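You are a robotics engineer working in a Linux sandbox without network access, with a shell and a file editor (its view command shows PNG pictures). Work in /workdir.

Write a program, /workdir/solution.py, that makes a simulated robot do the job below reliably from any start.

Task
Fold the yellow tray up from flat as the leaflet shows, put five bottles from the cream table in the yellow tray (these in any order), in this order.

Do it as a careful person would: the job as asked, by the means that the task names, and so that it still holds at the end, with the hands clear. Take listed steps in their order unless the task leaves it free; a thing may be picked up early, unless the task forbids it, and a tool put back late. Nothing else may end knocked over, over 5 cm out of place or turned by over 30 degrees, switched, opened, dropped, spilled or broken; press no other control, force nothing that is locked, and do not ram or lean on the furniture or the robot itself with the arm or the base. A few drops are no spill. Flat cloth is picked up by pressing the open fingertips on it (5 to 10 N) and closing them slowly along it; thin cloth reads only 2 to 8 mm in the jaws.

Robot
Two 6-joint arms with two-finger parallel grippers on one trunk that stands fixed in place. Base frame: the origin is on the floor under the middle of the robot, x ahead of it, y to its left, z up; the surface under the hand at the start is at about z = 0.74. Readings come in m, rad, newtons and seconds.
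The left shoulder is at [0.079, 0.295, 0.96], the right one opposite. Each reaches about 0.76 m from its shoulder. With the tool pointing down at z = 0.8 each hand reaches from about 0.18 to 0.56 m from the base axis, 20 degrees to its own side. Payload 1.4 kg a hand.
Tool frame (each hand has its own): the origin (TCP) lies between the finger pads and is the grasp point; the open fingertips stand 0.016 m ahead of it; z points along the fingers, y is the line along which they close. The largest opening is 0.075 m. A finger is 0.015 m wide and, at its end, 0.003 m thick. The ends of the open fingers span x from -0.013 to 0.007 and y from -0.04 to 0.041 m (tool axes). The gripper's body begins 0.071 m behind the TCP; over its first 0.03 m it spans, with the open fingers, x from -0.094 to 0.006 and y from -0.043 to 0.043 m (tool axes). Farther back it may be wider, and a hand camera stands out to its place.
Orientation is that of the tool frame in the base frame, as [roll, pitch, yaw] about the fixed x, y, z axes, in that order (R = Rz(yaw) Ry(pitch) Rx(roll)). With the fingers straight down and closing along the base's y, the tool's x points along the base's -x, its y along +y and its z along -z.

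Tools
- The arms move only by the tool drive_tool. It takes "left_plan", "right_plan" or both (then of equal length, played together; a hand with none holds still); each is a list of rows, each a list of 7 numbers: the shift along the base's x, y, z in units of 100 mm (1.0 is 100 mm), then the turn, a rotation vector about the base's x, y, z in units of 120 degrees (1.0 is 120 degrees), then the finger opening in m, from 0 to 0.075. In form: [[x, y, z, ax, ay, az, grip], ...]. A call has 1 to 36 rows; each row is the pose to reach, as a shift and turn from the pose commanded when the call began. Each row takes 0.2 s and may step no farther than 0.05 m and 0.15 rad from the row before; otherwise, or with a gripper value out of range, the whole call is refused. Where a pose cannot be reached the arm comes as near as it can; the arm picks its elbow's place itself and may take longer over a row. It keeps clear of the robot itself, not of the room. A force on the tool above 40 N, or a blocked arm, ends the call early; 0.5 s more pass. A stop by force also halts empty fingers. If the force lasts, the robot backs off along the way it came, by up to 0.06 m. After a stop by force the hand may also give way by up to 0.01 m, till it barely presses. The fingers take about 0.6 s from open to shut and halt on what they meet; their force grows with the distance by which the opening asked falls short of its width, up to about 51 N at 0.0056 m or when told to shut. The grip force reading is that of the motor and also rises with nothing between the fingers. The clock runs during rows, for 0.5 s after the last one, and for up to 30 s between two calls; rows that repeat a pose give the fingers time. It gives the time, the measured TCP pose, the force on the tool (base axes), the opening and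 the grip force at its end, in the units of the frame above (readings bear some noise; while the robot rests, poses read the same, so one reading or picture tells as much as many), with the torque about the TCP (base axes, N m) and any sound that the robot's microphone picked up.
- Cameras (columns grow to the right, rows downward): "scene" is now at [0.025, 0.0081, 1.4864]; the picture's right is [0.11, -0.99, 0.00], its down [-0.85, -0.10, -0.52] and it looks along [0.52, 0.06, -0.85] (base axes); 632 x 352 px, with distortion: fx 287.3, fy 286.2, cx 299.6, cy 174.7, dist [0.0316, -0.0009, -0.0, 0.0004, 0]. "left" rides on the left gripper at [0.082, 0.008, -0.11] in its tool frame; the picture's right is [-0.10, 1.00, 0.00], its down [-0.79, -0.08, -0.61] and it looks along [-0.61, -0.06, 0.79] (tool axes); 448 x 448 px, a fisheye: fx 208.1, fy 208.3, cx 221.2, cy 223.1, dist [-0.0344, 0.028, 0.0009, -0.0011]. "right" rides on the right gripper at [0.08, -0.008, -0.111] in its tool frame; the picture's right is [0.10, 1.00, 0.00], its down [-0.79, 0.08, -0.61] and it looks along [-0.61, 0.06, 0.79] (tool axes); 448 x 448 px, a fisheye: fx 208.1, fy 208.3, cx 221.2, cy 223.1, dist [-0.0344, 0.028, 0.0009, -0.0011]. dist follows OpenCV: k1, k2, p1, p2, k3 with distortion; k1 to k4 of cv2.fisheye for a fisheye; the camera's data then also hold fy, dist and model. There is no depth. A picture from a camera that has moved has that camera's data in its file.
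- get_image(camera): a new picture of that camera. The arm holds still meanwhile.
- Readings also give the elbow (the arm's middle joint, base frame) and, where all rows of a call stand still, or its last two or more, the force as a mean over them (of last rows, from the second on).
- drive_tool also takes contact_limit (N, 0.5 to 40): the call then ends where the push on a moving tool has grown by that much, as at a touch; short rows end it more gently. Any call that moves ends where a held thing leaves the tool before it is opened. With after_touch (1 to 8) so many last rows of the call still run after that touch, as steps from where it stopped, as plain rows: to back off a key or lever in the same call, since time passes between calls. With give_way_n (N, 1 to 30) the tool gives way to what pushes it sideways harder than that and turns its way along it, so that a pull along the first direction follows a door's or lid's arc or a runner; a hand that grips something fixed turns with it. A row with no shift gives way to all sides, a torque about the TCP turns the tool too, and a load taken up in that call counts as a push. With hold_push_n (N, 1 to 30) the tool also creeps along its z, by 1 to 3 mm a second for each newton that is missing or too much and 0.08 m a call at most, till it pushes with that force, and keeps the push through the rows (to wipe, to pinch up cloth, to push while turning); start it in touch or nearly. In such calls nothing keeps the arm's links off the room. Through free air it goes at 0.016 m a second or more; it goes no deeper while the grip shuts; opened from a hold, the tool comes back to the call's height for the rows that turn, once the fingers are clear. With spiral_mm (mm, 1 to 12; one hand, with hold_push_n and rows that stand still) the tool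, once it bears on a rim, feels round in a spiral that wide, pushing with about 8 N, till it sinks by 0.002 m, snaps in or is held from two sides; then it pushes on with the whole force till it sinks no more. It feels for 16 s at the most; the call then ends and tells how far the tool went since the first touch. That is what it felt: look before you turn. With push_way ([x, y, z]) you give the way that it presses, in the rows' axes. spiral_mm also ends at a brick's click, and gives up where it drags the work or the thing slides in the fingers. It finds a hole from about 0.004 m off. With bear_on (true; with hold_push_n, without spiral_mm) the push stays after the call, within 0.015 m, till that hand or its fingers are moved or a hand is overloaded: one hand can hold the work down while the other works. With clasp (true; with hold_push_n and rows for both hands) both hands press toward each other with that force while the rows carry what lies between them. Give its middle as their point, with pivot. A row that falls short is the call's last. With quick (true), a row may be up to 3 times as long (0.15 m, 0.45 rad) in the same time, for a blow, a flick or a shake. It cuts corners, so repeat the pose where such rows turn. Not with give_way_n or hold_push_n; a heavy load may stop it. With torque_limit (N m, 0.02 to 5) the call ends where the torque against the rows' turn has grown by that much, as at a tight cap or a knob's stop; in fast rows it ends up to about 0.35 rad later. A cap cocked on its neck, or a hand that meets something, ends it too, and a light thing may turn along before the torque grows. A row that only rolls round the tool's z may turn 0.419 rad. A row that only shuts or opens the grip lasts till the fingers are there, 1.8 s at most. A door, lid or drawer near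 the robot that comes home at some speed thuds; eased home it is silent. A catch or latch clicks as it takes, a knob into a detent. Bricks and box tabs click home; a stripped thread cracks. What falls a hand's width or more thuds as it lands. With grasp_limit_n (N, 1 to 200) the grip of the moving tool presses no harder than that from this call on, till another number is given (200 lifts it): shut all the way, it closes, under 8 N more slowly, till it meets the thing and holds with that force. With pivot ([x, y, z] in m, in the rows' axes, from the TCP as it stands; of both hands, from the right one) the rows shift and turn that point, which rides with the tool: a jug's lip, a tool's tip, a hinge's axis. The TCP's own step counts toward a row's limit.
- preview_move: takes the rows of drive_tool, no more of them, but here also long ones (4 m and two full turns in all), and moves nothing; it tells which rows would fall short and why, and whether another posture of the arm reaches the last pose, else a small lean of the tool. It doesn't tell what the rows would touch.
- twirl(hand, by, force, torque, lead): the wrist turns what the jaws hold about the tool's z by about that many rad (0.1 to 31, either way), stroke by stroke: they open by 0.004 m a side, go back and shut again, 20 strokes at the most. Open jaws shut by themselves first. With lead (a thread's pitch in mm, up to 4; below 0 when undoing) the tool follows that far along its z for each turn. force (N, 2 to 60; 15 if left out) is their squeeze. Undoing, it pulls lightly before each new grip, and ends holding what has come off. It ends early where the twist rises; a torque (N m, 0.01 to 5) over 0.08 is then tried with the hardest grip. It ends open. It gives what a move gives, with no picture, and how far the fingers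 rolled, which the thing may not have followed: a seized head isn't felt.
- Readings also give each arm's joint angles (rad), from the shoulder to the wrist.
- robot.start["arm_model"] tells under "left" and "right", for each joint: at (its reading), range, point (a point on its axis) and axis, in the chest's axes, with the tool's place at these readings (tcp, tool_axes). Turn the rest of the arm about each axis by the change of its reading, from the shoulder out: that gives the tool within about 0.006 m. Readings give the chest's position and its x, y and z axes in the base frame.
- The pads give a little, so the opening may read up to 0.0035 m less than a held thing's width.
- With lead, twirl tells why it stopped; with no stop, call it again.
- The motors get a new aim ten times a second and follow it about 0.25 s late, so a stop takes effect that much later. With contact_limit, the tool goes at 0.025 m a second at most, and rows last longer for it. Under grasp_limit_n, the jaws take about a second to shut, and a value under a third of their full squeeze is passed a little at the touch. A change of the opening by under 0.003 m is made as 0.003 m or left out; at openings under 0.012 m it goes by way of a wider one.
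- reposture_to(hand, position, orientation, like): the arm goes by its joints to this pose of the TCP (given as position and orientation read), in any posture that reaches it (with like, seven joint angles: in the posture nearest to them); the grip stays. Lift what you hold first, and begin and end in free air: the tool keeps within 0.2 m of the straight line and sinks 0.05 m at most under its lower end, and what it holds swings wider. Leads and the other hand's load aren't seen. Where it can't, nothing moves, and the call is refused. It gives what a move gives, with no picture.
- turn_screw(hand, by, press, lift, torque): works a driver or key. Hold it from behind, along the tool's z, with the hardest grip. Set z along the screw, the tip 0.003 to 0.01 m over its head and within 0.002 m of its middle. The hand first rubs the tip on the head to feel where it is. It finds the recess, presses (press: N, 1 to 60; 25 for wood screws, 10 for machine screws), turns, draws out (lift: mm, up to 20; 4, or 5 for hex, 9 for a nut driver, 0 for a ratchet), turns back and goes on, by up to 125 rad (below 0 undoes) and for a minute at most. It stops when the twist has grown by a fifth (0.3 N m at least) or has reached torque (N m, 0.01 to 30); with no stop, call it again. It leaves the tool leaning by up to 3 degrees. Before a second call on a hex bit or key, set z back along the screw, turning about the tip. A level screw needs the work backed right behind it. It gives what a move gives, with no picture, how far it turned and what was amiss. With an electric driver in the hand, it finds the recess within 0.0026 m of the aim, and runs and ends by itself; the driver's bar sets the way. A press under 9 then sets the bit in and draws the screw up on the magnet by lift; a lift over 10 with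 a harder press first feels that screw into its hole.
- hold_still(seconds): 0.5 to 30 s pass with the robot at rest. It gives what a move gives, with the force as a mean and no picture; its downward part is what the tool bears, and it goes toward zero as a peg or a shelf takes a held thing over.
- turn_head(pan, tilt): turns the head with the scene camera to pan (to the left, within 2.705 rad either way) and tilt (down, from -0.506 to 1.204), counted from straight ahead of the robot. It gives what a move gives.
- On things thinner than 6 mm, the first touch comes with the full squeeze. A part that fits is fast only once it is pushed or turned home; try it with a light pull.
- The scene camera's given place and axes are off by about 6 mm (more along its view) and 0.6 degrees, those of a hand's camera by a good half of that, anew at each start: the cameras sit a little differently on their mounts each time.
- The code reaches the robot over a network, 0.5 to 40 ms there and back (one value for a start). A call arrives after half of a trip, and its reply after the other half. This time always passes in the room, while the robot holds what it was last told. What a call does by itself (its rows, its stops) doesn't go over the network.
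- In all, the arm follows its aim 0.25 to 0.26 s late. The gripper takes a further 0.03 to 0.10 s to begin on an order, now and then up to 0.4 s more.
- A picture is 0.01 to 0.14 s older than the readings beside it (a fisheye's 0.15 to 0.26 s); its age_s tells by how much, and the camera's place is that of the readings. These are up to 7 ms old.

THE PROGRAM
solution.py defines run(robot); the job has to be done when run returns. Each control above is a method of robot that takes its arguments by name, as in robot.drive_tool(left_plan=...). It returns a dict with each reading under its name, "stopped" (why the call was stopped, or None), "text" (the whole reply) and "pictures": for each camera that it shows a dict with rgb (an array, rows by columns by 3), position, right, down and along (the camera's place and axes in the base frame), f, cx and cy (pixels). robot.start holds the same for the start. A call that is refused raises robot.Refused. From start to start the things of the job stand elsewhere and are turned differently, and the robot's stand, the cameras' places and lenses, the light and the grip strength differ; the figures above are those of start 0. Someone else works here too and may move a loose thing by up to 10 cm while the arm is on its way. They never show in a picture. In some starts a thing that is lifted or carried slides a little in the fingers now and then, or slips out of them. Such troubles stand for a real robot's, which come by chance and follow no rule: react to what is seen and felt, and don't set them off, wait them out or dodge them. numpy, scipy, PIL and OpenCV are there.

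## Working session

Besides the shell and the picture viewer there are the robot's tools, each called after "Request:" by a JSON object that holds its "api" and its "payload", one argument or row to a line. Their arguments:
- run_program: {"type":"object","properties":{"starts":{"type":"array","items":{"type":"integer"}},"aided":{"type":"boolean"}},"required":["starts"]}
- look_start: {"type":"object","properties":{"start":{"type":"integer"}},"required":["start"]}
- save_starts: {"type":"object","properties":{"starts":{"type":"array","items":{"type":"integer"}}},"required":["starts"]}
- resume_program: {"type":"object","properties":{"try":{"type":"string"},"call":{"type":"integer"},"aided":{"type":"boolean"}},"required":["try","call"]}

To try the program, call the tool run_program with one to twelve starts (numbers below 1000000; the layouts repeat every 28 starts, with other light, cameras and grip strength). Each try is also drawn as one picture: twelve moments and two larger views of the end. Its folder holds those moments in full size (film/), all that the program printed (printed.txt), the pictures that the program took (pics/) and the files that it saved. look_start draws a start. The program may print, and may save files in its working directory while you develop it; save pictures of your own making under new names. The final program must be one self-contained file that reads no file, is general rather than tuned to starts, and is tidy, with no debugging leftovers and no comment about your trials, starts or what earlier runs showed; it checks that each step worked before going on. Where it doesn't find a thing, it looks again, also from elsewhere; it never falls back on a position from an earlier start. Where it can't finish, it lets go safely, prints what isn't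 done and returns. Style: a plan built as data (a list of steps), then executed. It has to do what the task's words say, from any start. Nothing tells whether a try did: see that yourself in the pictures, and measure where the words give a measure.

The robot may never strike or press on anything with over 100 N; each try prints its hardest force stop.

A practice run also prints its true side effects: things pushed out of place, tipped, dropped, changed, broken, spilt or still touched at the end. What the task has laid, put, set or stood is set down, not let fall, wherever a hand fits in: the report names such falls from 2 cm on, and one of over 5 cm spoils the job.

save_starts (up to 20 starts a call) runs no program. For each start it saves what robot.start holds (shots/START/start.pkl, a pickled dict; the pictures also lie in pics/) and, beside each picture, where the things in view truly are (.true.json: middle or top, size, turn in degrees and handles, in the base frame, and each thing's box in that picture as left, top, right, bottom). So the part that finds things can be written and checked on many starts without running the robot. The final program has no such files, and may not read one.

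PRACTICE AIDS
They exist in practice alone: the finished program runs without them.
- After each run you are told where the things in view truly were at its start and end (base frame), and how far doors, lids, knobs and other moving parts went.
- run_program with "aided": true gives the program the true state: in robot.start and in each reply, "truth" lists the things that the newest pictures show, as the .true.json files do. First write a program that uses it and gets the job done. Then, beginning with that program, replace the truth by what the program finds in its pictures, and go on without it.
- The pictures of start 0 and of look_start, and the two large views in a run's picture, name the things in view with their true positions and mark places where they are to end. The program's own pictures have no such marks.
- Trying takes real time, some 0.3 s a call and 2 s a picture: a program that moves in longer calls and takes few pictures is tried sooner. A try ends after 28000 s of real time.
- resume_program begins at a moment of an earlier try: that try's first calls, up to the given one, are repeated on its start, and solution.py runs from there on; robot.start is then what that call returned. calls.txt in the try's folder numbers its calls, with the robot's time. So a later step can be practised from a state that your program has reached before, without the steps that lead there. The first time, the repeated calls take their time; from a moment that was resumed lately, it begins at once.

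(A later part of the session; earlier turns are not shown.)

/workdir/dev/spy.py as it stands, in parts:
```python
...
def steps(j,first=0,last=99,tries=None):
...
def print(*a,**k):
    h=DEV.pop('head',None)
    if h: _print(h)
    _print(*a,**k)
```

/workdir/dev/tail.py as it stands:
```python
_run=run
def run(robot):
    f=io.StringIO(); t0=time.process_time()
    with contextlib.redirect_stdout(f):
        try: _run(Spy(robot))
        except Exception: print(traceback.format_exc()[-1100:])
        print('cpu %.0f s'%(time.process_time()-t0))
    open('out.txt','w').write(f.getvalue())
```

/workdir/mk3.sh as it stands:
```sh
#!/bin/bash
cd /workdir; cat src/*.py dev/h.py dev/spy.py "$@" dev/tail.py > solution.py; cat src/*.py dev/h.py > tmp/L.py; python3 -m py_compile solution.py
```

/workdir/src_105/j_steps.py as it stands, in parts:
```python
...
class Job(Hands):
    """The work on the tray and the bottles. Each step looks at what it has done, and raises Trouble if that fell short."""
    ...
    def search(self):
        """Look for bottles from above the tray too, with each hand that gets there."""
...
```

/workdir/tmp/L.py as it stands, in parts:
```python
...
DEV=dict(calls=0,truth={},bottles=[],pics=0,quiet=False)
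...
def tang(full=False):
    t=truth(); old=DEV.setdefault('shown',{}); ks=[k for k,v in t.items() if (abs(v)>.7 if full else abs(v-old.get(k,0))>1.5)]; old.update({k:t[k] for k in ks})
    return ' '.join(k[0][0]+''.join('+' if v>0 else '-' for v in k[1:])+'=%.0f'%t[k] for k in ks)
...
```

View /workdir/tmp/m.png

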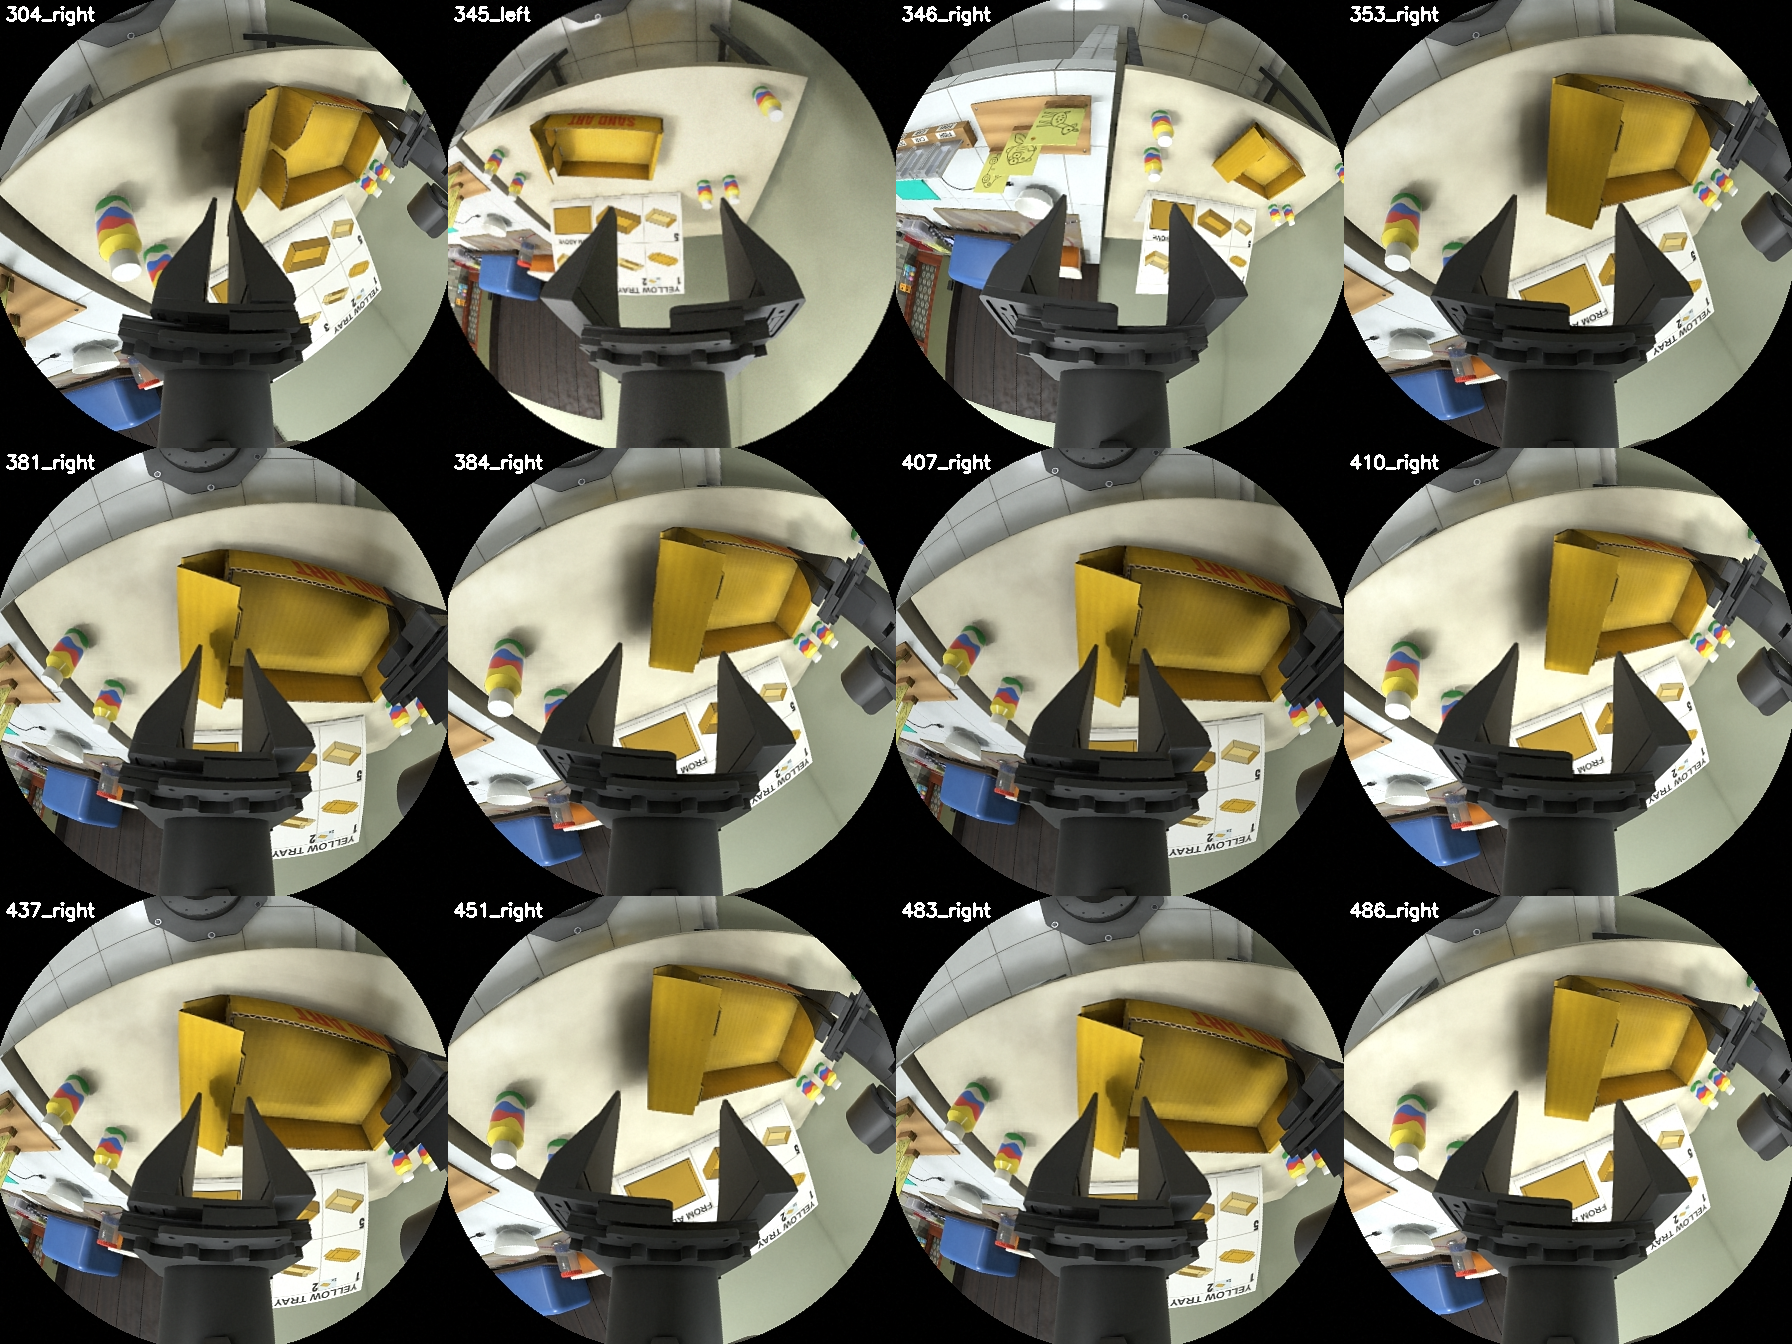

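```bash
cd /workdir; python3 - <<'E'
import glob,re
for d in sorted(glob.glob('runs/104_*')+glob.glob('runs/100_*')+glob.glob('runs/09[678]_*')):
    try: L=open(d+'/out.txt').read().split('\n')
    except: continue
    for i,l in enumerate(L):
        if 'roll_end' in l and l.startswith(' >'):
            e='+' if 'left' in l else '-'
            t=n=0; seq=[]; 
            for m in L[i+1:i+60]:
                if m.startswith(' >') or 'CHECK' in m: break
                if m.startswith('   go'):
                    a=re.search(r' t'+re.escape(e)+r'=(-?\d+)',m); b=re.search(r' i'+re.escape(e)+r'=(-?\d+)',m)
                    if a: t=int(a[1])
                    if b: n=int(b[1])
                    seq.append((t,n))
            print(d[5:],e,re.search(r"'tilt': (\S+?)}",l)[1],' '.join(f'{t}/{n}' for t,n in seq[6:22]))
E
```

```text
098_start117 + 10 6/3 10/8 16/12 29/12 35/12 54/12 60/12 66/12 81/12 88/12 98/12 98/20 98/32 98/53 98/46 68/112
098_start117 - 20 7/5 12/9 21/12 40/12 53/12 56/12 63/12 75/12 88/10 99/10 99/16 99/31 99/38 99/56 99/49 76/104
098_start119 + 10 6/3 10/7 14/10 30/12 41/12 48/12 60/12 70/12 79/12 94/10 99/13 99/20 99/29 99/48 99/46 71/109
098_start119 - 10 3/3 3/3 5/3 8/5 12/8 23/10 57/10 65/10 79/10 90/8 94/10 100/14 100/33 100/54 100/46 72/109
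098_start120 + 10 6/5 9/7 12/10 19/12 29/12 34/12 59/12 73/12 75/12 84/12 98/12 99/19 99/30 99/46 99/46 73/107
098_start120 - 10 4/3 4/3 5/3 7/3 12/7 31/10 53/10 70/10 77/10 82/10 94/10 100/15 100/23 100/50 100/42 69/111
098_start121 + 10 4/3 8/6 14/10 26/12 45/12 56/12 61/12 64/12 73/12 92/12 96/12 99/14 99/23 99/43 99/43 70/110
098_start121 - 30 6/3 11/8 14/11 33/11 45/11 50/11 62/11 68/11 81/11 93/11 99/11 99/19 99/28 99/54 99/48 71/110
098_start122 + 10 7/5 11/9 18/12 32/12 45/12 52/12 56/12 62/12 79/12 84/11 98/11 98/17 98/30 98/50 98/50 67/113
098_start122 - 10 3/3 3/3 6/3 6/5 11/7 16/10 53/10 63/10 71/10 81/10 89/12 100/15 100/23 100/45 100/42 70/110
098_start123 + 10 4/3 9/6 13/10 25/12 38/12 50/12 60/12 67/12 76/12 98/12 98/12 100/20 100/34 100/53 100/48 73/107
098_start123 - 10 7/5 12/9 26/12 47/12 55/12 59/12 65/12 71/12 79/12 94/12 100/18 100/26 100/30 100/49 100/44 71/109
098_start124 + 10 6/5 10/8 14/11 25/12 37/12 48/12 56/12 65/12 74/12 84/12 98/12 98/19 98/33 98/52 98/47 70/110
098_start124 - 10 4/3 6/3 8/6 11/7 14/10 32/10 51/10 64/10 64/10 84/10 97/10 100/14 100/20 100/40 100/37 94/67
098_start126 + 10 3/3 7/5 12/9 20/12 44/12 54/12 63/12 72/12 79/12 95/12 98/12 98/21 98/41 98/58 98/49 71/110
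098_start126 - 10 4/3 6/3 6/5 11/7 23/11 56/11 62/11 66/11 73/11 86/11 100/13 100/26 100/35 100/52 100/45 71/109
098_start127 + 10 6/4 12/9 19/12 37/12 43/12 50/12 56/12 68/12 78/12 92/12 99/15 99/24 99/33 99/49 99/45 69/111
098_start127 - 10 6/3 11/8 18/12 40/12 44/12 54/12 61/12 70/12 79/12 93/12 99/12 99/18 99/24 99/41 99/44 69/111
098_start128 + 10 6/3 10/8 14/11 28/12 48/12 52/12 58/12 67/12 78/12 87/11 99/11 99/23 99/35 99/51 99/45 74/107
098_start128 - 10 8/6 11/8 27/13 42/13 47/13 57/13 65/13 76/13 82/13 95/13 100/22 100/27 100/30 100/50 100/48 71/110
098_start129 + 10 6/3 10/8 15/12 22/12 47/12 54/12 59/12 64/12 73/12 87/12 97/12 99/15 99/32 99/48 99/44 74/106
098_start129 - 10 6/3 10/8 17/12 37/12 48/12 56/12 63/12 66/12 72/12 89/12 100/16 100/20 100/27 100/54 100/45 71/109
098_start137 + 10 4/3 9/7 13/10 18/12 39/12 47/12 58/12 63/12 72/12 82/12 98/10 99/18 99/27 99/52 99/44 69/111
098_start137 - 10 4/3 4/3 6/3 8/5 11/8 33/11 74/11 80/9 80/9 99/12 99/12 99/14 99/31 99/52 99/45 73/107
100_start145 + 10 6/3 10/8 15/11 23/11 45/11 48/11 52/11 64/11 73/11 86/11 91/11 99/15 99/28 99/47 99/44 69/111
100_start145 - 20 5/3 11/8 18/12 36/12 48/12 54/10 68/10 76/10 87/10 94/8 99/12 99/20 99/34 99/56 99/48 70/110
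100_start147 + 10 6/5 10/8 16/12 34/12 49/12 52/12 63/12 70/12 81/12 94/12 99/12 99/24 99/33 99/54 99/50 69/111
100_start147 - 10 7/5 13/10 28/12 45/12 48/12 57/12 65/12 77/12 84/12 99/12 99/20 99/34 99/34 99/53 99/48 70/110
100_start148 + 10 6/4 11/8 21/12 32/12 39/12 51/12 72/12 79/12 82/12 91/10 99/13 99/21 99/27 99/53 99/48 74/107
100_start148 - 10 4/3 10/8 14/10 28/12 44/12 51/12 58/12 66/12 76/12 90/10 99/12 99/12 99/21 99/41 99/41 71/109
100_start149 + 20 4/4 8/6 12/9 19/12 38/12 52/12 58/12 71/12 78/12 93/12 98/13 98/18 98/28 98/50 98/44 70/108
100_start149 - 10 4/3 4/3 7/5 7/5 15/10 43/10 62/10 70/10 78/10 92/10 100/15 100/25 100/36 100/49 100/42 72/108
100_start150 + 10 6/3 11/9 13/10 26/13 39/13 50/13 55/13 64/13 81/13 87/11 96/11 99/16 99/36 99/49 99/45 70/110
100_start150 - 10 3/4 5/4 5/4 9/6 14/10 38/12 61/12 64/9 66/9 81/11 99/11 99/14 99/20 99/40 99/38 88/75
100_start151 + 10 7/5 11/9 17/12 36/12 47/12 51/12 56/12 69/12 76/12 96/12 98/10 98/16 100/28 100/49 100/44 68/112
100_start151 - 10 7/5 12/9 25/12 43/12 49/12 59/12 67/12 75/12 82/12 98/11 100/15 100/24 100/29 100/51 100/44 70/110
100_start152 + 10 8/6 13/10 26/12 36/12 48/12 52/12 61/12 70/12 77/12 89/11 98/11 98/18 98/29 98/51 98/46 71/109
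100_start152 - 10 3/3 3/3 6/3 9/6 16/10 46/10 58/10 67/10 74/10 91/10 100/13 100/23 100/28 100/44 100/40 87/76
100_start154 + 10 4/3 8/6 11/8 15/11 35/11 47/11 62/11 70/11 74/11 88/11 98/12 98/22 98/28 98/48 98/46 68/112
100_start154 - 10 6/3 10/8 13/10 32/12 45/12 49/12 55/12 70/12 78/12 93/11 99/11 99/16 99/25 99/48 99/43 68/112
100_start163 + 10 8/6 16/12 25/12 38/12 48/12 52/12 59/12 70/12 80/12 96/10 96/10 99/15 99/30 99/51 99/47 72/109
100_start163 - 20 4/3 6/3 8/5 13/8 32/11 53/11 64/11 76/11 82/11 98/8 100/18 100/28 100/39 100/56 98/47 70/110
100_start164 + 10 7/5 12/9 27/12 40/12 47/12 62/12 71/12 76/12 82/10 93/10 97/10 99/23 99/40 99/56 99/48 71/109
100_start164 - 10 3/4 3/4 5/4 5/4 11/7 24/10 59/10 68/10 71/8 85/8 99/10 99/14 99/21 99/44 99/44 70/110
100_start166 + 10 6/3 10/8 18/12 34/12 42/12 50/12 56/12 58/12 81/12 84/12 94/11 99/15 99/26 99/52 99/46 68/112
100_start166 - 10 3/3 7/5 7/5 10/7 14/9 38/11 59/11 64/11 66/11 80/11 96/11 99/12 99/16 99/37 99/35 92/69
100_start167 + 10 4/3 8/6 13/10 26/12 46/12 54/12 61/12 73/12 84/12 98/12 98/12 98/25 98/35 98/53 98/45 70/110
100_start167 - 10 4/3 4/3 6/3 9/6 15/11 48/11 54/11 66/11 79/11 96/11 99/11 99/11 99/29 99/51 99/47 71/110
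104_start168 + 10 4/3 10/8 15/12 23/12 37/12 48/12 58/12 72/12 80/12 94/12 98/12 98/22 98/35 98/57 98/50 70/110
104_start168 - 10 4/3 4/3 6/3 8/5 11/5 29/9 72/9 76/9 78/9 89/9 96/9 100/15 100/29 100/51 100/44 70/110
104_start184 + 10 4/3 10/8 16/12 26/12 39/12 56/12 61/12 67/12 72/12 88/12 98/12 98/18 98/32 98/53 98/48 69/111
104_start184 - 10 6/3 12/9 22/13 40/13 47/13 51/13 64/13 67/13 70/13 85/13 100/21 100/32 100/35 100/56 98/46 71/109
104_start188 + 10 4/3 10/8 16/12 23/12 37/12 45/12 50/12 66/12 80/12 89/12 94/12 99/21 99/38 99/57 98/48 70/110
104_start188 - 10 5/4 11/9 16/12 36/12 42/12 52/12 57/12 62/12 68/12 84/12 99/12 99/19 99/28 99/49 99/42 71/109
104_start191 + 10 7/6 11/8 15/11 24/11 34/11 58/11 67/11 70/11 74/11 88/11 98/11 98/17 98/28 98/51 98/45 70/110
104_start191 - 10 4/3 4/3 7/5 11/7 24/11 56/11 64/11 68/11 76/11 91/11 100/14 100/26 100/31 100/55 100/44 70/110
104_start193 + 10 6/5 11/8 15/12 29/12 45/12 55/12 61/12 70/12 80/12 92/12 98/12 98/15 98/30 98/50 98/49 74/106
104_start193 - 20 4/3 4/3 8/6 13/9 24/11 52/11 65/11 74/11 78/11 87/11 99/11 99/19 99/28 99/50 99/45 70/110
104_start212 + 10 6/3 9/7 14/11 21/11 40/11 54/11 61/11 70/11 81/11 98/11 98/11 100/18 100/39 100/51 100/46 69/111
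104_start212 - 10 4/4 4/4 8/5 10/5 14/9 48/11 65/11 68/11 74/11 89/11 99/17 99/21 99/26 99/47 99/42 71/109
104_start215 + 10 4/4 9/6 18/12 27/12 40/12 55/12 62/12 69/12 80/12 92/12 99/18 99/25 99/33 99/49 99/46 68/112
104_start215 - 10 4/3 4/3 4/3 8/5 13/8 20/10 57/10 64/10 71/10 86/10 97/8 100/13 100/24 100/49 100/47 72/108
104_start216 + 10 8/6 13/10 19/13 33/13 41/13 47/13 52/13 73/13 81/13 90/11 97/11 99/22 99/38 99/57 99/47 71/109
104_start216 - 10 3/3 8/6 11/8 20/12 46/12 51/12 55/12 69/12 74/12 96/10 100/16 100/19 100/31 100/48 100/45 71/109
104_start218 + 10 7/5 14/11 26/11 38/13 47/13 53/13 62/13 70/13 79/13 98/11 100/15 100/30 100/34 100/51 100/49 69/111
104_start218 - 10 3/4 3/4 5/4 7/4 10/7 14/10 45/10 69/10 76/10 84/10 100/12 100/20 100/27 100/48 100/44 70/109
104_start219 + 10 7/5 13/10 20/12 29/12 45/12 52/12 58/12 75/12 81/12 89/11 95/11 99/17 99/28 99/48 99/43 75/105
104_start219 - 20 7/5 13/10 24/13 39/13 47/13 56/13 60/13 63/13 63/13 83/13 100/15 100/15 100/17 100/44 100/41 73/97
104_start220 + 10 8/6 13/10 20/12 37/12 45/12 54/12 64/12 68/12 84/12 89/10 96/10 99/18 99/28 99/48 99/43 70/110
104_start220 - 10 3/3 5/3 5/3 10/7 14/10 38/10 61/10 64/10 67/10 80/10 99/10 99/19 99/31 99/55 99/43 70/110
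104_start221 + 10 7/5 11/9 17/12 26/12 33/12 44/12 66/12 72/12 75/12 86/12 98/12 98/16 100/26 100/50 100/45 69/111
104_start221 - 10 4/3 7/5 10/8 20/12 39/12 48/12 64/12 67/12 78/12 99/10 99/14 99/14 99/30 99/50 99/41 70/110
```

```bash
cd /workdir; d=runs/104_start219; n=$(grep -n "right roll_end" $d/out.txt | head -1 | cut -d: -f1); sed -n "$n,$((n+36))p" $d/out.txt | cut -c1-170; grep -l roll_again runs/*/out.txt | tail -20
```

```text
 > 301 right roll_end {'tilt': 20} m8
  fit 303 OK [[78, 63]] moved [-7.1  2.5] 0.2  | 
   go 304 lag [-1.4 -0.3 -0.7] f [-0.2 -0.4  0.7] w 0.0102 
   go 305 lag [-3.2 -3.3 -3.7] f [-0.2 -0.2  0.8] w 0.0102 
   go 306 lag [-2.4 -2.2 -2.8] f [0.3 0.5 0.2] w 0.017 o-=52
   go 307 lag [-1.  -1.1 -0.2] f [0.2 0.3 0.8] w 0.0299 o-=64
   go 308 lag [-1.  -2.6 -0.7] f [-0.1  0.1  1.6] w 0.0428 o-=75 t-=4 i-=3
   go 309 lag [-0.8 -4.3 -0.3] f [-0.   0.8  1.7] w 0.0554 e+-=89 e--=90 o-=87
   go 310 lag [-0.5 -2.4  3.4] f [0.5 1.7 0.4] w 0.0221 o-=90 t-=7 i-=5
   go 311 lag [-0.  -2.   6.6] f [ 0.9  2.5 -1. ] w 0.0269 t-=13 i-=10
   go 312 lag [0.2 1.8 7.1] f [ 1.3  2.7 -2.1] w 0.0309 t-=24 i-=13
   go 313 lag [0.2 5.3 4.1] f [ 1.4  2.3 -2.6] w 0.0337 t-=39
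   go 314 lag [0.4 4.2 3.4] f [ 1.4  1.7 -2.4] w 0.0384 t-=47
   go 315 lag [1.7 4.  3.6] f [ 1.   1.  -1.7] w 0.0415 t-=56
   go 316 lag [0.6 2.7 5.3] f [ 0.6  0.3 -0.4] w 0.0442 t-=60
   go 317 lag [0.6 0.8 7.5] f [ 0.2 -0.   0.6] w 0.0473 t-=63
   go 318 lag [ 1.1  0.7 12. ] f [ 0.9  0.7 -2.2] w 0.0473 
   go 319 lag [1.1 1.1 7.2] f [ 1.2  1.  -3.6] w 0.05 t-=83
   go 320 lag [3.7 1.8 2.8] f [ 0.3  0.3 -1.9] w 0.05 t-=100 i-=15
   go 321 lag [3.3 4.  6.7] f [ 0.3  0.4 -3.4] w 0.0469 
   go 322 lag [ 3.3  4.7 10.8] f [ 0.4  0.5 -5. ] w 0.0384 i-=17
   note: 323 ['stopped in row 2 (right hand): the held thing left the tool; the commanded pose is now the measured one']
   go 327 lag [ 4.8 -2.8 11. ] f [ 0.5  1.5 -7.2] w 0.0241 i-=44
   go 328 lag [ 5.4 -2.  13.6] f [ 0.4  1.2 -3.7] w 0.0323 i-=41
   go 329 lag [ 4.8  3.  13.5] f [ 0.4  0.1 -1.9] w 0.0133 t-=73 i-=97
   go 330 lag [ 0.7 -7.  -4.1] f [ 0.   0.7 -0.1] w 0.0177 t-=70 i-=108
   go 331 lag [ 1.1 -5.2 -3.8] f [ 0.   0.5 -0.1] w 0.0085 i-=110
   go 332 lag [ 0.8 -1.4 -4.2] f [-0.6 -0.4  2.4] w 0.0136 t-=74 i-=106
   go 333 lag [ 0.8 -0.6 -4.6] f [-0.7 -0.7  2.9] w 0.0085 
   go 334 lag [ 0.7  0.2 -3.2] f [-0.6 -0.8  3.1] w 0.0126 t-=77 i-=102
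   go 335 lag [-0.7 -0.9 -1.8] f [-0.1 -0.1  0.7] w 0.0306 
  fit 337 OK [[98, 87], [31, 29]] moved [ 2.  -1.9] 0.3 o-=90 | 90
 > 337 right press_ridge {'tilt': 10, 'roll': -60} m8
  fit 339 OK [[69, 50]] moved [1.9 0. ] -0.3  | 
   go 340 lag [0.6 0.7 0.3] f [ 0.   0.  -0.4] w 0.0 
   note: 341 ['heard: click, click']
   go 341 lag [0.5 3.  3.4] f [ 0.4  0.1 -1.9] w 0.0 t-=94 i-=86
runs/090_start20/out.txt
runs/092_start23/out.txt
runs/093_start23/out.txt
runs/094_start41/out.txt
```

```bash
cd /workdir; cat > dev/z4.py <<'E'
def run(robot):
    if robot.start['time']>1:
        print(tang(1)); return
    j=Job(robot); DEV['loud']=True; DEV['keep']=False; steps(j,0,12,tries=1)
E
./mk3.sh dev/z4.py
```

```text
(no output)
```

Request:
{"api": "run_program", "payload": {
  "starts": [241],
  "aided": true
}}

```text
start 241: the program ran to its end; ended at 770 s after 306 calls; force stops 0; side effects: stall tray is still touched; stall tray front is still touched; picture: runs/106_start241/film.png
truly, at the start (base frame, m): yellow tray middle [0.44, 0.187, 0.741], turned -63.0 degrees; bottle middle [0.483, -0.172, 0.778], turned -114.0 degrees; yellow tray inside top [0.444, 0.189, 0.743], turned -63.0 degrees; bottle middle [0.605, 0.405, 0.778], turned 0.0 degrees; bottle middle [0.383, -0.177, 0.778], turned -179.0 degrees; bottle middle [0.344, 0.402, 0.778], turned -100.0 degrees; bottle middle [0.469, 0.427, 0.778], turned 93.0 degrees; yellow tray left front ear middle [0.295, 0.271, 0.741], turned to 0.0 degrees (shut 90.0, open 0.0); yellow tray left outer wall middle [0.378, 0.31, 0.741], turned to 0.0 degrees (shut 90.0, open 0.0); yellow tray left wall top middle [0.366, 0.334, 0.741], turned to 0.0 degrees (shut 90.0, open 0.0);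 yellow tray left inner wall middle [0.354, 0.358, 0.741], turned to 0.0 degrees (shut 90.0, open 0.0); yellow tray front wall middle [0.357, 0.145, 0.741], turned to 0.0 degrees (shut 90.0, open 0.0); yellow tray right front ear middle [0.422, 0.02, 0.741], turned to 0.0 degrees (shut 90.0, open 0.0); yellow tray left back ear middle [0.459, 0.354, 0.741], turned to 0.0 degrees (shut 90.0, open 0.0); yellow tray back wall middle [0.523, 0.229, 0.741], turned to 0.0 degrees (shut 90.0, open 0.0); yellow tray right outer wall middle [0.503, 0.064, 0.741], turned to 0.0 degrees (shut 90.0, open 0.0)
truly, at the end (base frame, m): yellow tray middle [0.428, 0.122, 0.741], turned -105.0 degrees; bottle middle [0.343, 0.438, 0.778], turned -88.0 degrees; yellow tray inside top [0.432, 0.121, 0.743], turned -105.0 degrees; bottle middle [0.626, 0.342, 0.778], turned 80.0 degrees; bottle middle [0.383, -0.177, 0.778], turned -179.0 degrees; bottle middle [0.605, 0.405, 0.778], turned 0.0 degrees; bottle middle [0.483, -0.172, 0.778], turned -114.0 degrees; yellow tray right wall top middle [0.4, 0.015, 0.79], turned to 81.3 degrees (shut 90.0, open 0.0); yellow tray right inner wall middle [0.401, 0.019, 0.767], turned to 97.8 degrees (shut 90.0, open 0.0); yellow tray front wall middle [0.362, 0.139, 0.766], turned to 91.6 degrees (shut 90.0, open 0.0); yellow tray right outer wall middle [0.399, 0.012, 0.766], turned to 89.5 degrees (shut 90.0, open 0.0); yellow tray right front ear middle [0.363, 0.025, 0.763], turned to 89.6 degrees (shut 90.0, open 0.0); yellow tray right back ear middle [0.437, 0.005, 0.765], turned to 89.6 degrees (shut 90.0, open 0.0); yellow tray left inner wall middle [0.455, 0.225, 0.766], turned to 87.6 degrees (shut 90.0, open 0.0); yellow tray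 left outer wall middle [0.457, 0.231, 0.766], turned to 89.4 degrees (shut 90.0, open 0.0); yellow tray left wall top middle [0.456, 0.228, 0.789], turned to 91.6 degrees (shut 90.0, open 0.0)
truly, parts that move: yellow tray left front ear turns from 90 (shut) to 0 (open) degrees: 0 at the start, 0 to 131.5 on the way, 89.6 at the end; yellow tray left outer wall turns from 90 (shut) to 0 (open) degrees: 0 at the start, 0 to 90.7 on the way, 89.4 at the end; yellow tray left wall top turns from 90 (shut) to 0 (open) degrees: 0 at the start, 0 to 99.3 on the way, 91.6 at the end; yellow tray left inner wall turns from 90 (shut) to 0 (open) degrees: 0 at the start, 0 to 111 on the way, 87.6 at the end; yellow tray front wall turns from 90 (shut) to 0 (open) degrees: 0 at the start, 0 to 92.1 on the way, 91.6 at the end; yellow tray right front ear turns from 90 (shut) to 0 (open) degrees: 0 at the start, 0 to 126.9 on the way, 89.6 at the end; yellow tray left back ear turns from 90 (shut) to 0 (open) degrees: 0 at the start, -2 to 129.7 on the way, 89.6 at the end; yellow tray back wall turns from 90 (shut) to 0 (open) degrees: 0 at the start, 0 to 139.3 on the way, 87.8 at the end
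```

```bash
cd /workdir; d=$(ls -d runs/106_*); grep -E "TROUBLE|ALL DONE|GAVE|CHECKPOINT" $d/out.txt | cut -c1-200; n=$(grep -n "right roll_end" $d/out.txt | head -1 | cut -d: -f1); sed -n "$((n-12)),$((n+50))p" $d/out.txt | cut -c1-170
```

```text
CHECKPOINT 0 call 36
CHECKPOINT 1 call 95
CHECKPOINT 2 call 148
CHECKPOINT 3 call 157
CHECKPOINT 4 call 170
CHECKPOINT 5 call 176
CHECKPOINT 6 call 199
CHECKPOINT 7 call 205
CHECKPOINT 8 call 214
CHECKPOINT 9 call 237
CHECKPOINT 10 call 263
CHECKPOINT 11 call 274
CHECKPOINT 12 call 306
ALL DONE t 769.5 mishaps 0
 > 269 left press_ridge {'tilt': 0.0, 'roll': 90} m8
  fit 271 OK [[76, 62]] moved [-1.1  3.3] 0.8  | 
   go 272 lag [-1.9 -0.7 -1.1] f [-0.1  0.3  0.9] w 0.0 
   go 273 lag [-1.7 -1.  -3.2] f [-0.3  0.5  0.9] w 0.0 t+=92 i+=87
   go 274 lag [-1.9 -1.8 -0.9] f [-0.1  0.5  0.9] w 0.0 
CHECKPOINT 11 call 274
## 12 roll the right end in and latch it t=714.0
  place (0.44 0.12 -16) -> (0.44 0.12 -16) margin 8
 > 275 left clamp {'u': 0.068, 'lean': -20, 'roll': -90} m8
  fit 277 OK [[101, 85]] moved [-2.1  1.4] 0.4  | 
   go 278 lag [-4.9 -1.9 -1.9] f [-0.2  0.4 -5.6] w 0.0682 
   go 279 lag [-15.9  -3.7  -2. ] f [ 1.1  0.6 -6.3] w 0.0023 w-=92 e--=88
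 > 280 right roll_end {'tilt': 10} m8
  fit 282 OK [[65, 48]] moved [-5.3 -0.2] 1.4  | 
   go 283 lag [-0.  -1.2 -0.9] f [-0.1  0.1  0.3] w 0.0104 
   go 284 lag [ 0.3 -1.8 -1.6] f [-0.   0.6 -0.5] w 0.0104 
   go 285 lag [-0.6 -1.5 -2.9] f [ 0.   1.1 -0.8] w 0.0185 o-=51
   go 286 lag [-0.  -0.8 -1.5] f [-0.2  0.5 -0.1] w 0.0304 o-=62
   go 287 lag [-0.5 -3.2 -2.2] f [-0.4  0.3  0.7] w 0.0432 o-=72 t-=4 i-=3
   go 288 lag [-1.  -4.5 -1.4] f [-0.4  0.5  1. ] w 0.0545 o-=83
   go 289 lag [-1.5 -1.8  1.3] f [-0.2  0.7  0.6] w 0.0225 e+-=90 o-=90
   go 290 lag [-0.9 -1.3  5. ] f [ 0.1  1.6 -1.2] w 0.0275 e--=90 t-=9 i-=7
   go 291 lag [-1.2 -0.5  5.3] f [ 0.6  2.7 -4. ] w 0.0304 t-=14 i-=10
   go 292 lag [-1.   1.8  2.2] f [ 0.7  2.  -3. ] w 0.0331 t-=27 i-=12
   go 293 lag [0.1 1.2 2.8] f [ 0.9  2.1 -4.1] w 0.0371 t-=35
   go 294 lag [-0.1  2.7 -0.5] f [ 0.9  1.5 -3.4] w 0.0428 t-=52
   go 295 lag [-0.7  2.9 -0.5] f [ 1.   1.2 -3.3] w 0.0428 t-=60
   go 296 lag [-0.1  2.4  2. ] f [ 1.2  1.  -4.2] w 0.0457 t-=66
   go 297 lag [-0.6  2.6 -0.1] f [ 1.4  0.8 -4.9] w 0.0457 t-=77
   go 298 lag [ 0.5 -0.9 -1.6] f [ 1.4  0.9 -5.2] w 0.0488 t-=91
   go 299 lag [1.7 1.5 0. ] f [ 1.2  0.6 -5. ] w 0.0517 t-=100
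   go 300 lag [ 3.2  3.9 -1.2] f [ 0.8  0.2 -4.9] w 0.0486 i-=23
   go 301 lag [3.8 5.7 0.1] f [ 0.4 -0.5 -4.4] w 0.0389 i-=29
   go 302 lag [4.3 0.4 2.3] f [-0.2 -0.3 -4.7] w 0.0259 i-=47
   go 303 lag [5.2 2.6 7.3] f [-0.5  0.4 -2.7] w 0.0346 i-=42
   go 304 lag [5.7 2.3 4.5] f [-0.6 -0.1 -0.4] w 0.0085 t-=68 i-=112
   note: 305 ['heard: click, click']
   go 305 lag [ 2.3 -3.9 -8.4] f [-0.7  0.2  1.6] w 0.0135 t-=81 i-=99
   go 306 lag [ 0.8 -1.8 -3. ] f [-0.3  0.2  0.6] w 0.0295 
CHECKPOINT 12 call 306
ALL DONE t 769.5 mishaps 0
cpu 134 s
```

```bash
cd /workdir; cp old/final_105.py solution.py; cmp solution.py runs/105_start249/solution.py && echo identical; cat src/*.py | cmp - solution.py && echo "same as src"; python3 -m py_compile solution.py && echo compiles; grep -n -E "open\(|pickle|truth|DEV|imwrite|imread|/workdir|print\(" solution.py; grep -n -i -E "trial|\bstart [0-9]|earlier run|debug|todo" solution.py; tail -42 solution.py | head -20
python3 - <<'E'
import cv2,numpy as np,glob
ims=[]
for n in range(238,250):
    f=sorted(glob.glob(f'runs/105_start{n}/pics/*_scene.png'),key=lambda s:int(s.split('/')[-1].split('_')[0]))[-1]
    im=cv2.resize(cv2.imread(f)[70:270,150:450],None,fx=1.5,fy=1.5,interpolation=cv2.INTER_CUBIC); cv2.putText(im,str(n),(5,22),0,.7,(255,255,255),2); ims.append(im)
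cv2.imwrite('tmp/m.png',np.vstack([np.hstack(ims[i:i+4]) for i in range(0,12,4)]))
E
```

```text
identical
same as src
compiles
2155:            print(f'{PLAN[index][0]}: {trouble}')
2160:    print('Not done:', '; '.join(name for name, *_ in PLAN[index:]))
        if len(self.loaded) < BOTTLES:
            raise Trouble('a bottle is not in its place')


# ---------------------------------------------------------------- the plan

WALLS, ENDS = {1: 'far', -1: 'near'}, {1: 'left', -1: 'right'}
PLAN = [
    ('survey the table', Job.survey, ()),
    ('crease the near wall', Job.crease_near_wall, ()),
    ('crease the far wall', Job.crease_far_wall, ()),
    ('stand the far wall up', Job.stand_far_wall, ()),
    *((f'turn in the {WALLS[s]} {ENDS[e]} ear', Job.turn_ear_in, (s, e)) for e in (1, -1) for s in (1, -1)),
    *((f'lift the {ENDS[e]} flap', Job.lift_flap, (e,)) for e in (-1, 1)),
    ('roll the left end in and latch it', Job.close_end, (1,)),
    ('press the left end level', Job.level_end, (1,)),
    ('roll the right end in and latch it', Job.close_end, (-1,)),
    ('press the right end level', Job.level_end, (-1,)),
    *((f'put bottle {count} in the tray', Job.load, (count,)) for count in range(1, BOTTLES + 1)),
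    ('take the hands clear and check the result', Job.check, ()),
```

View /workdir/tmp/m.png

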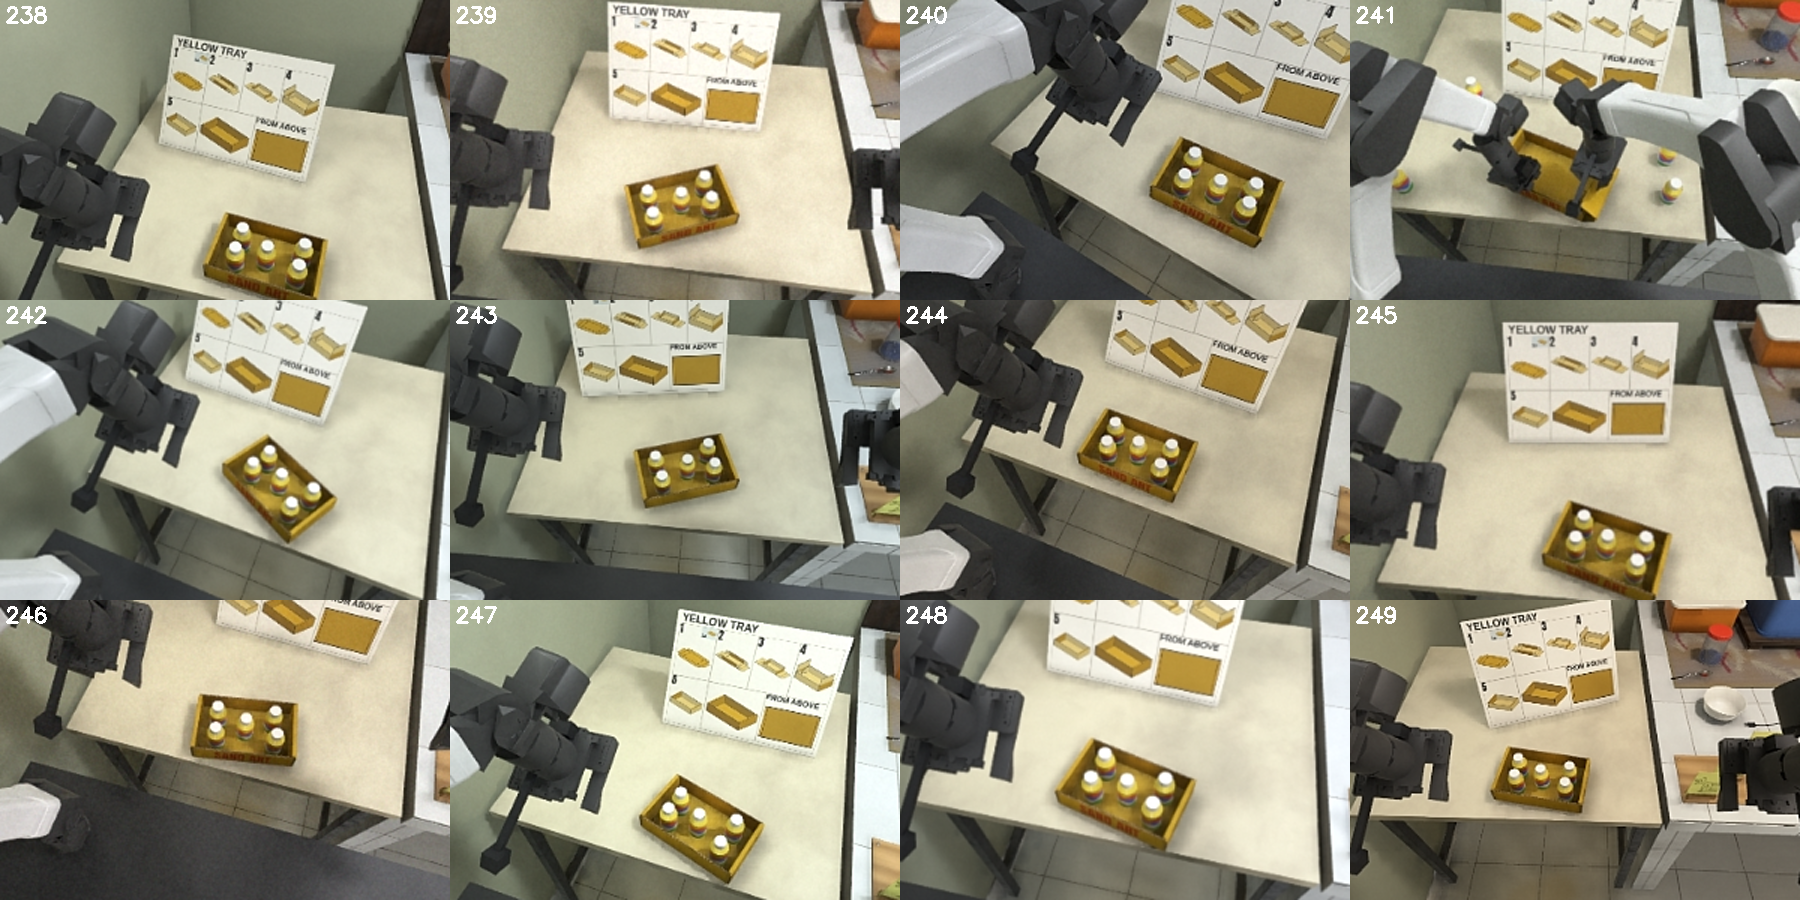

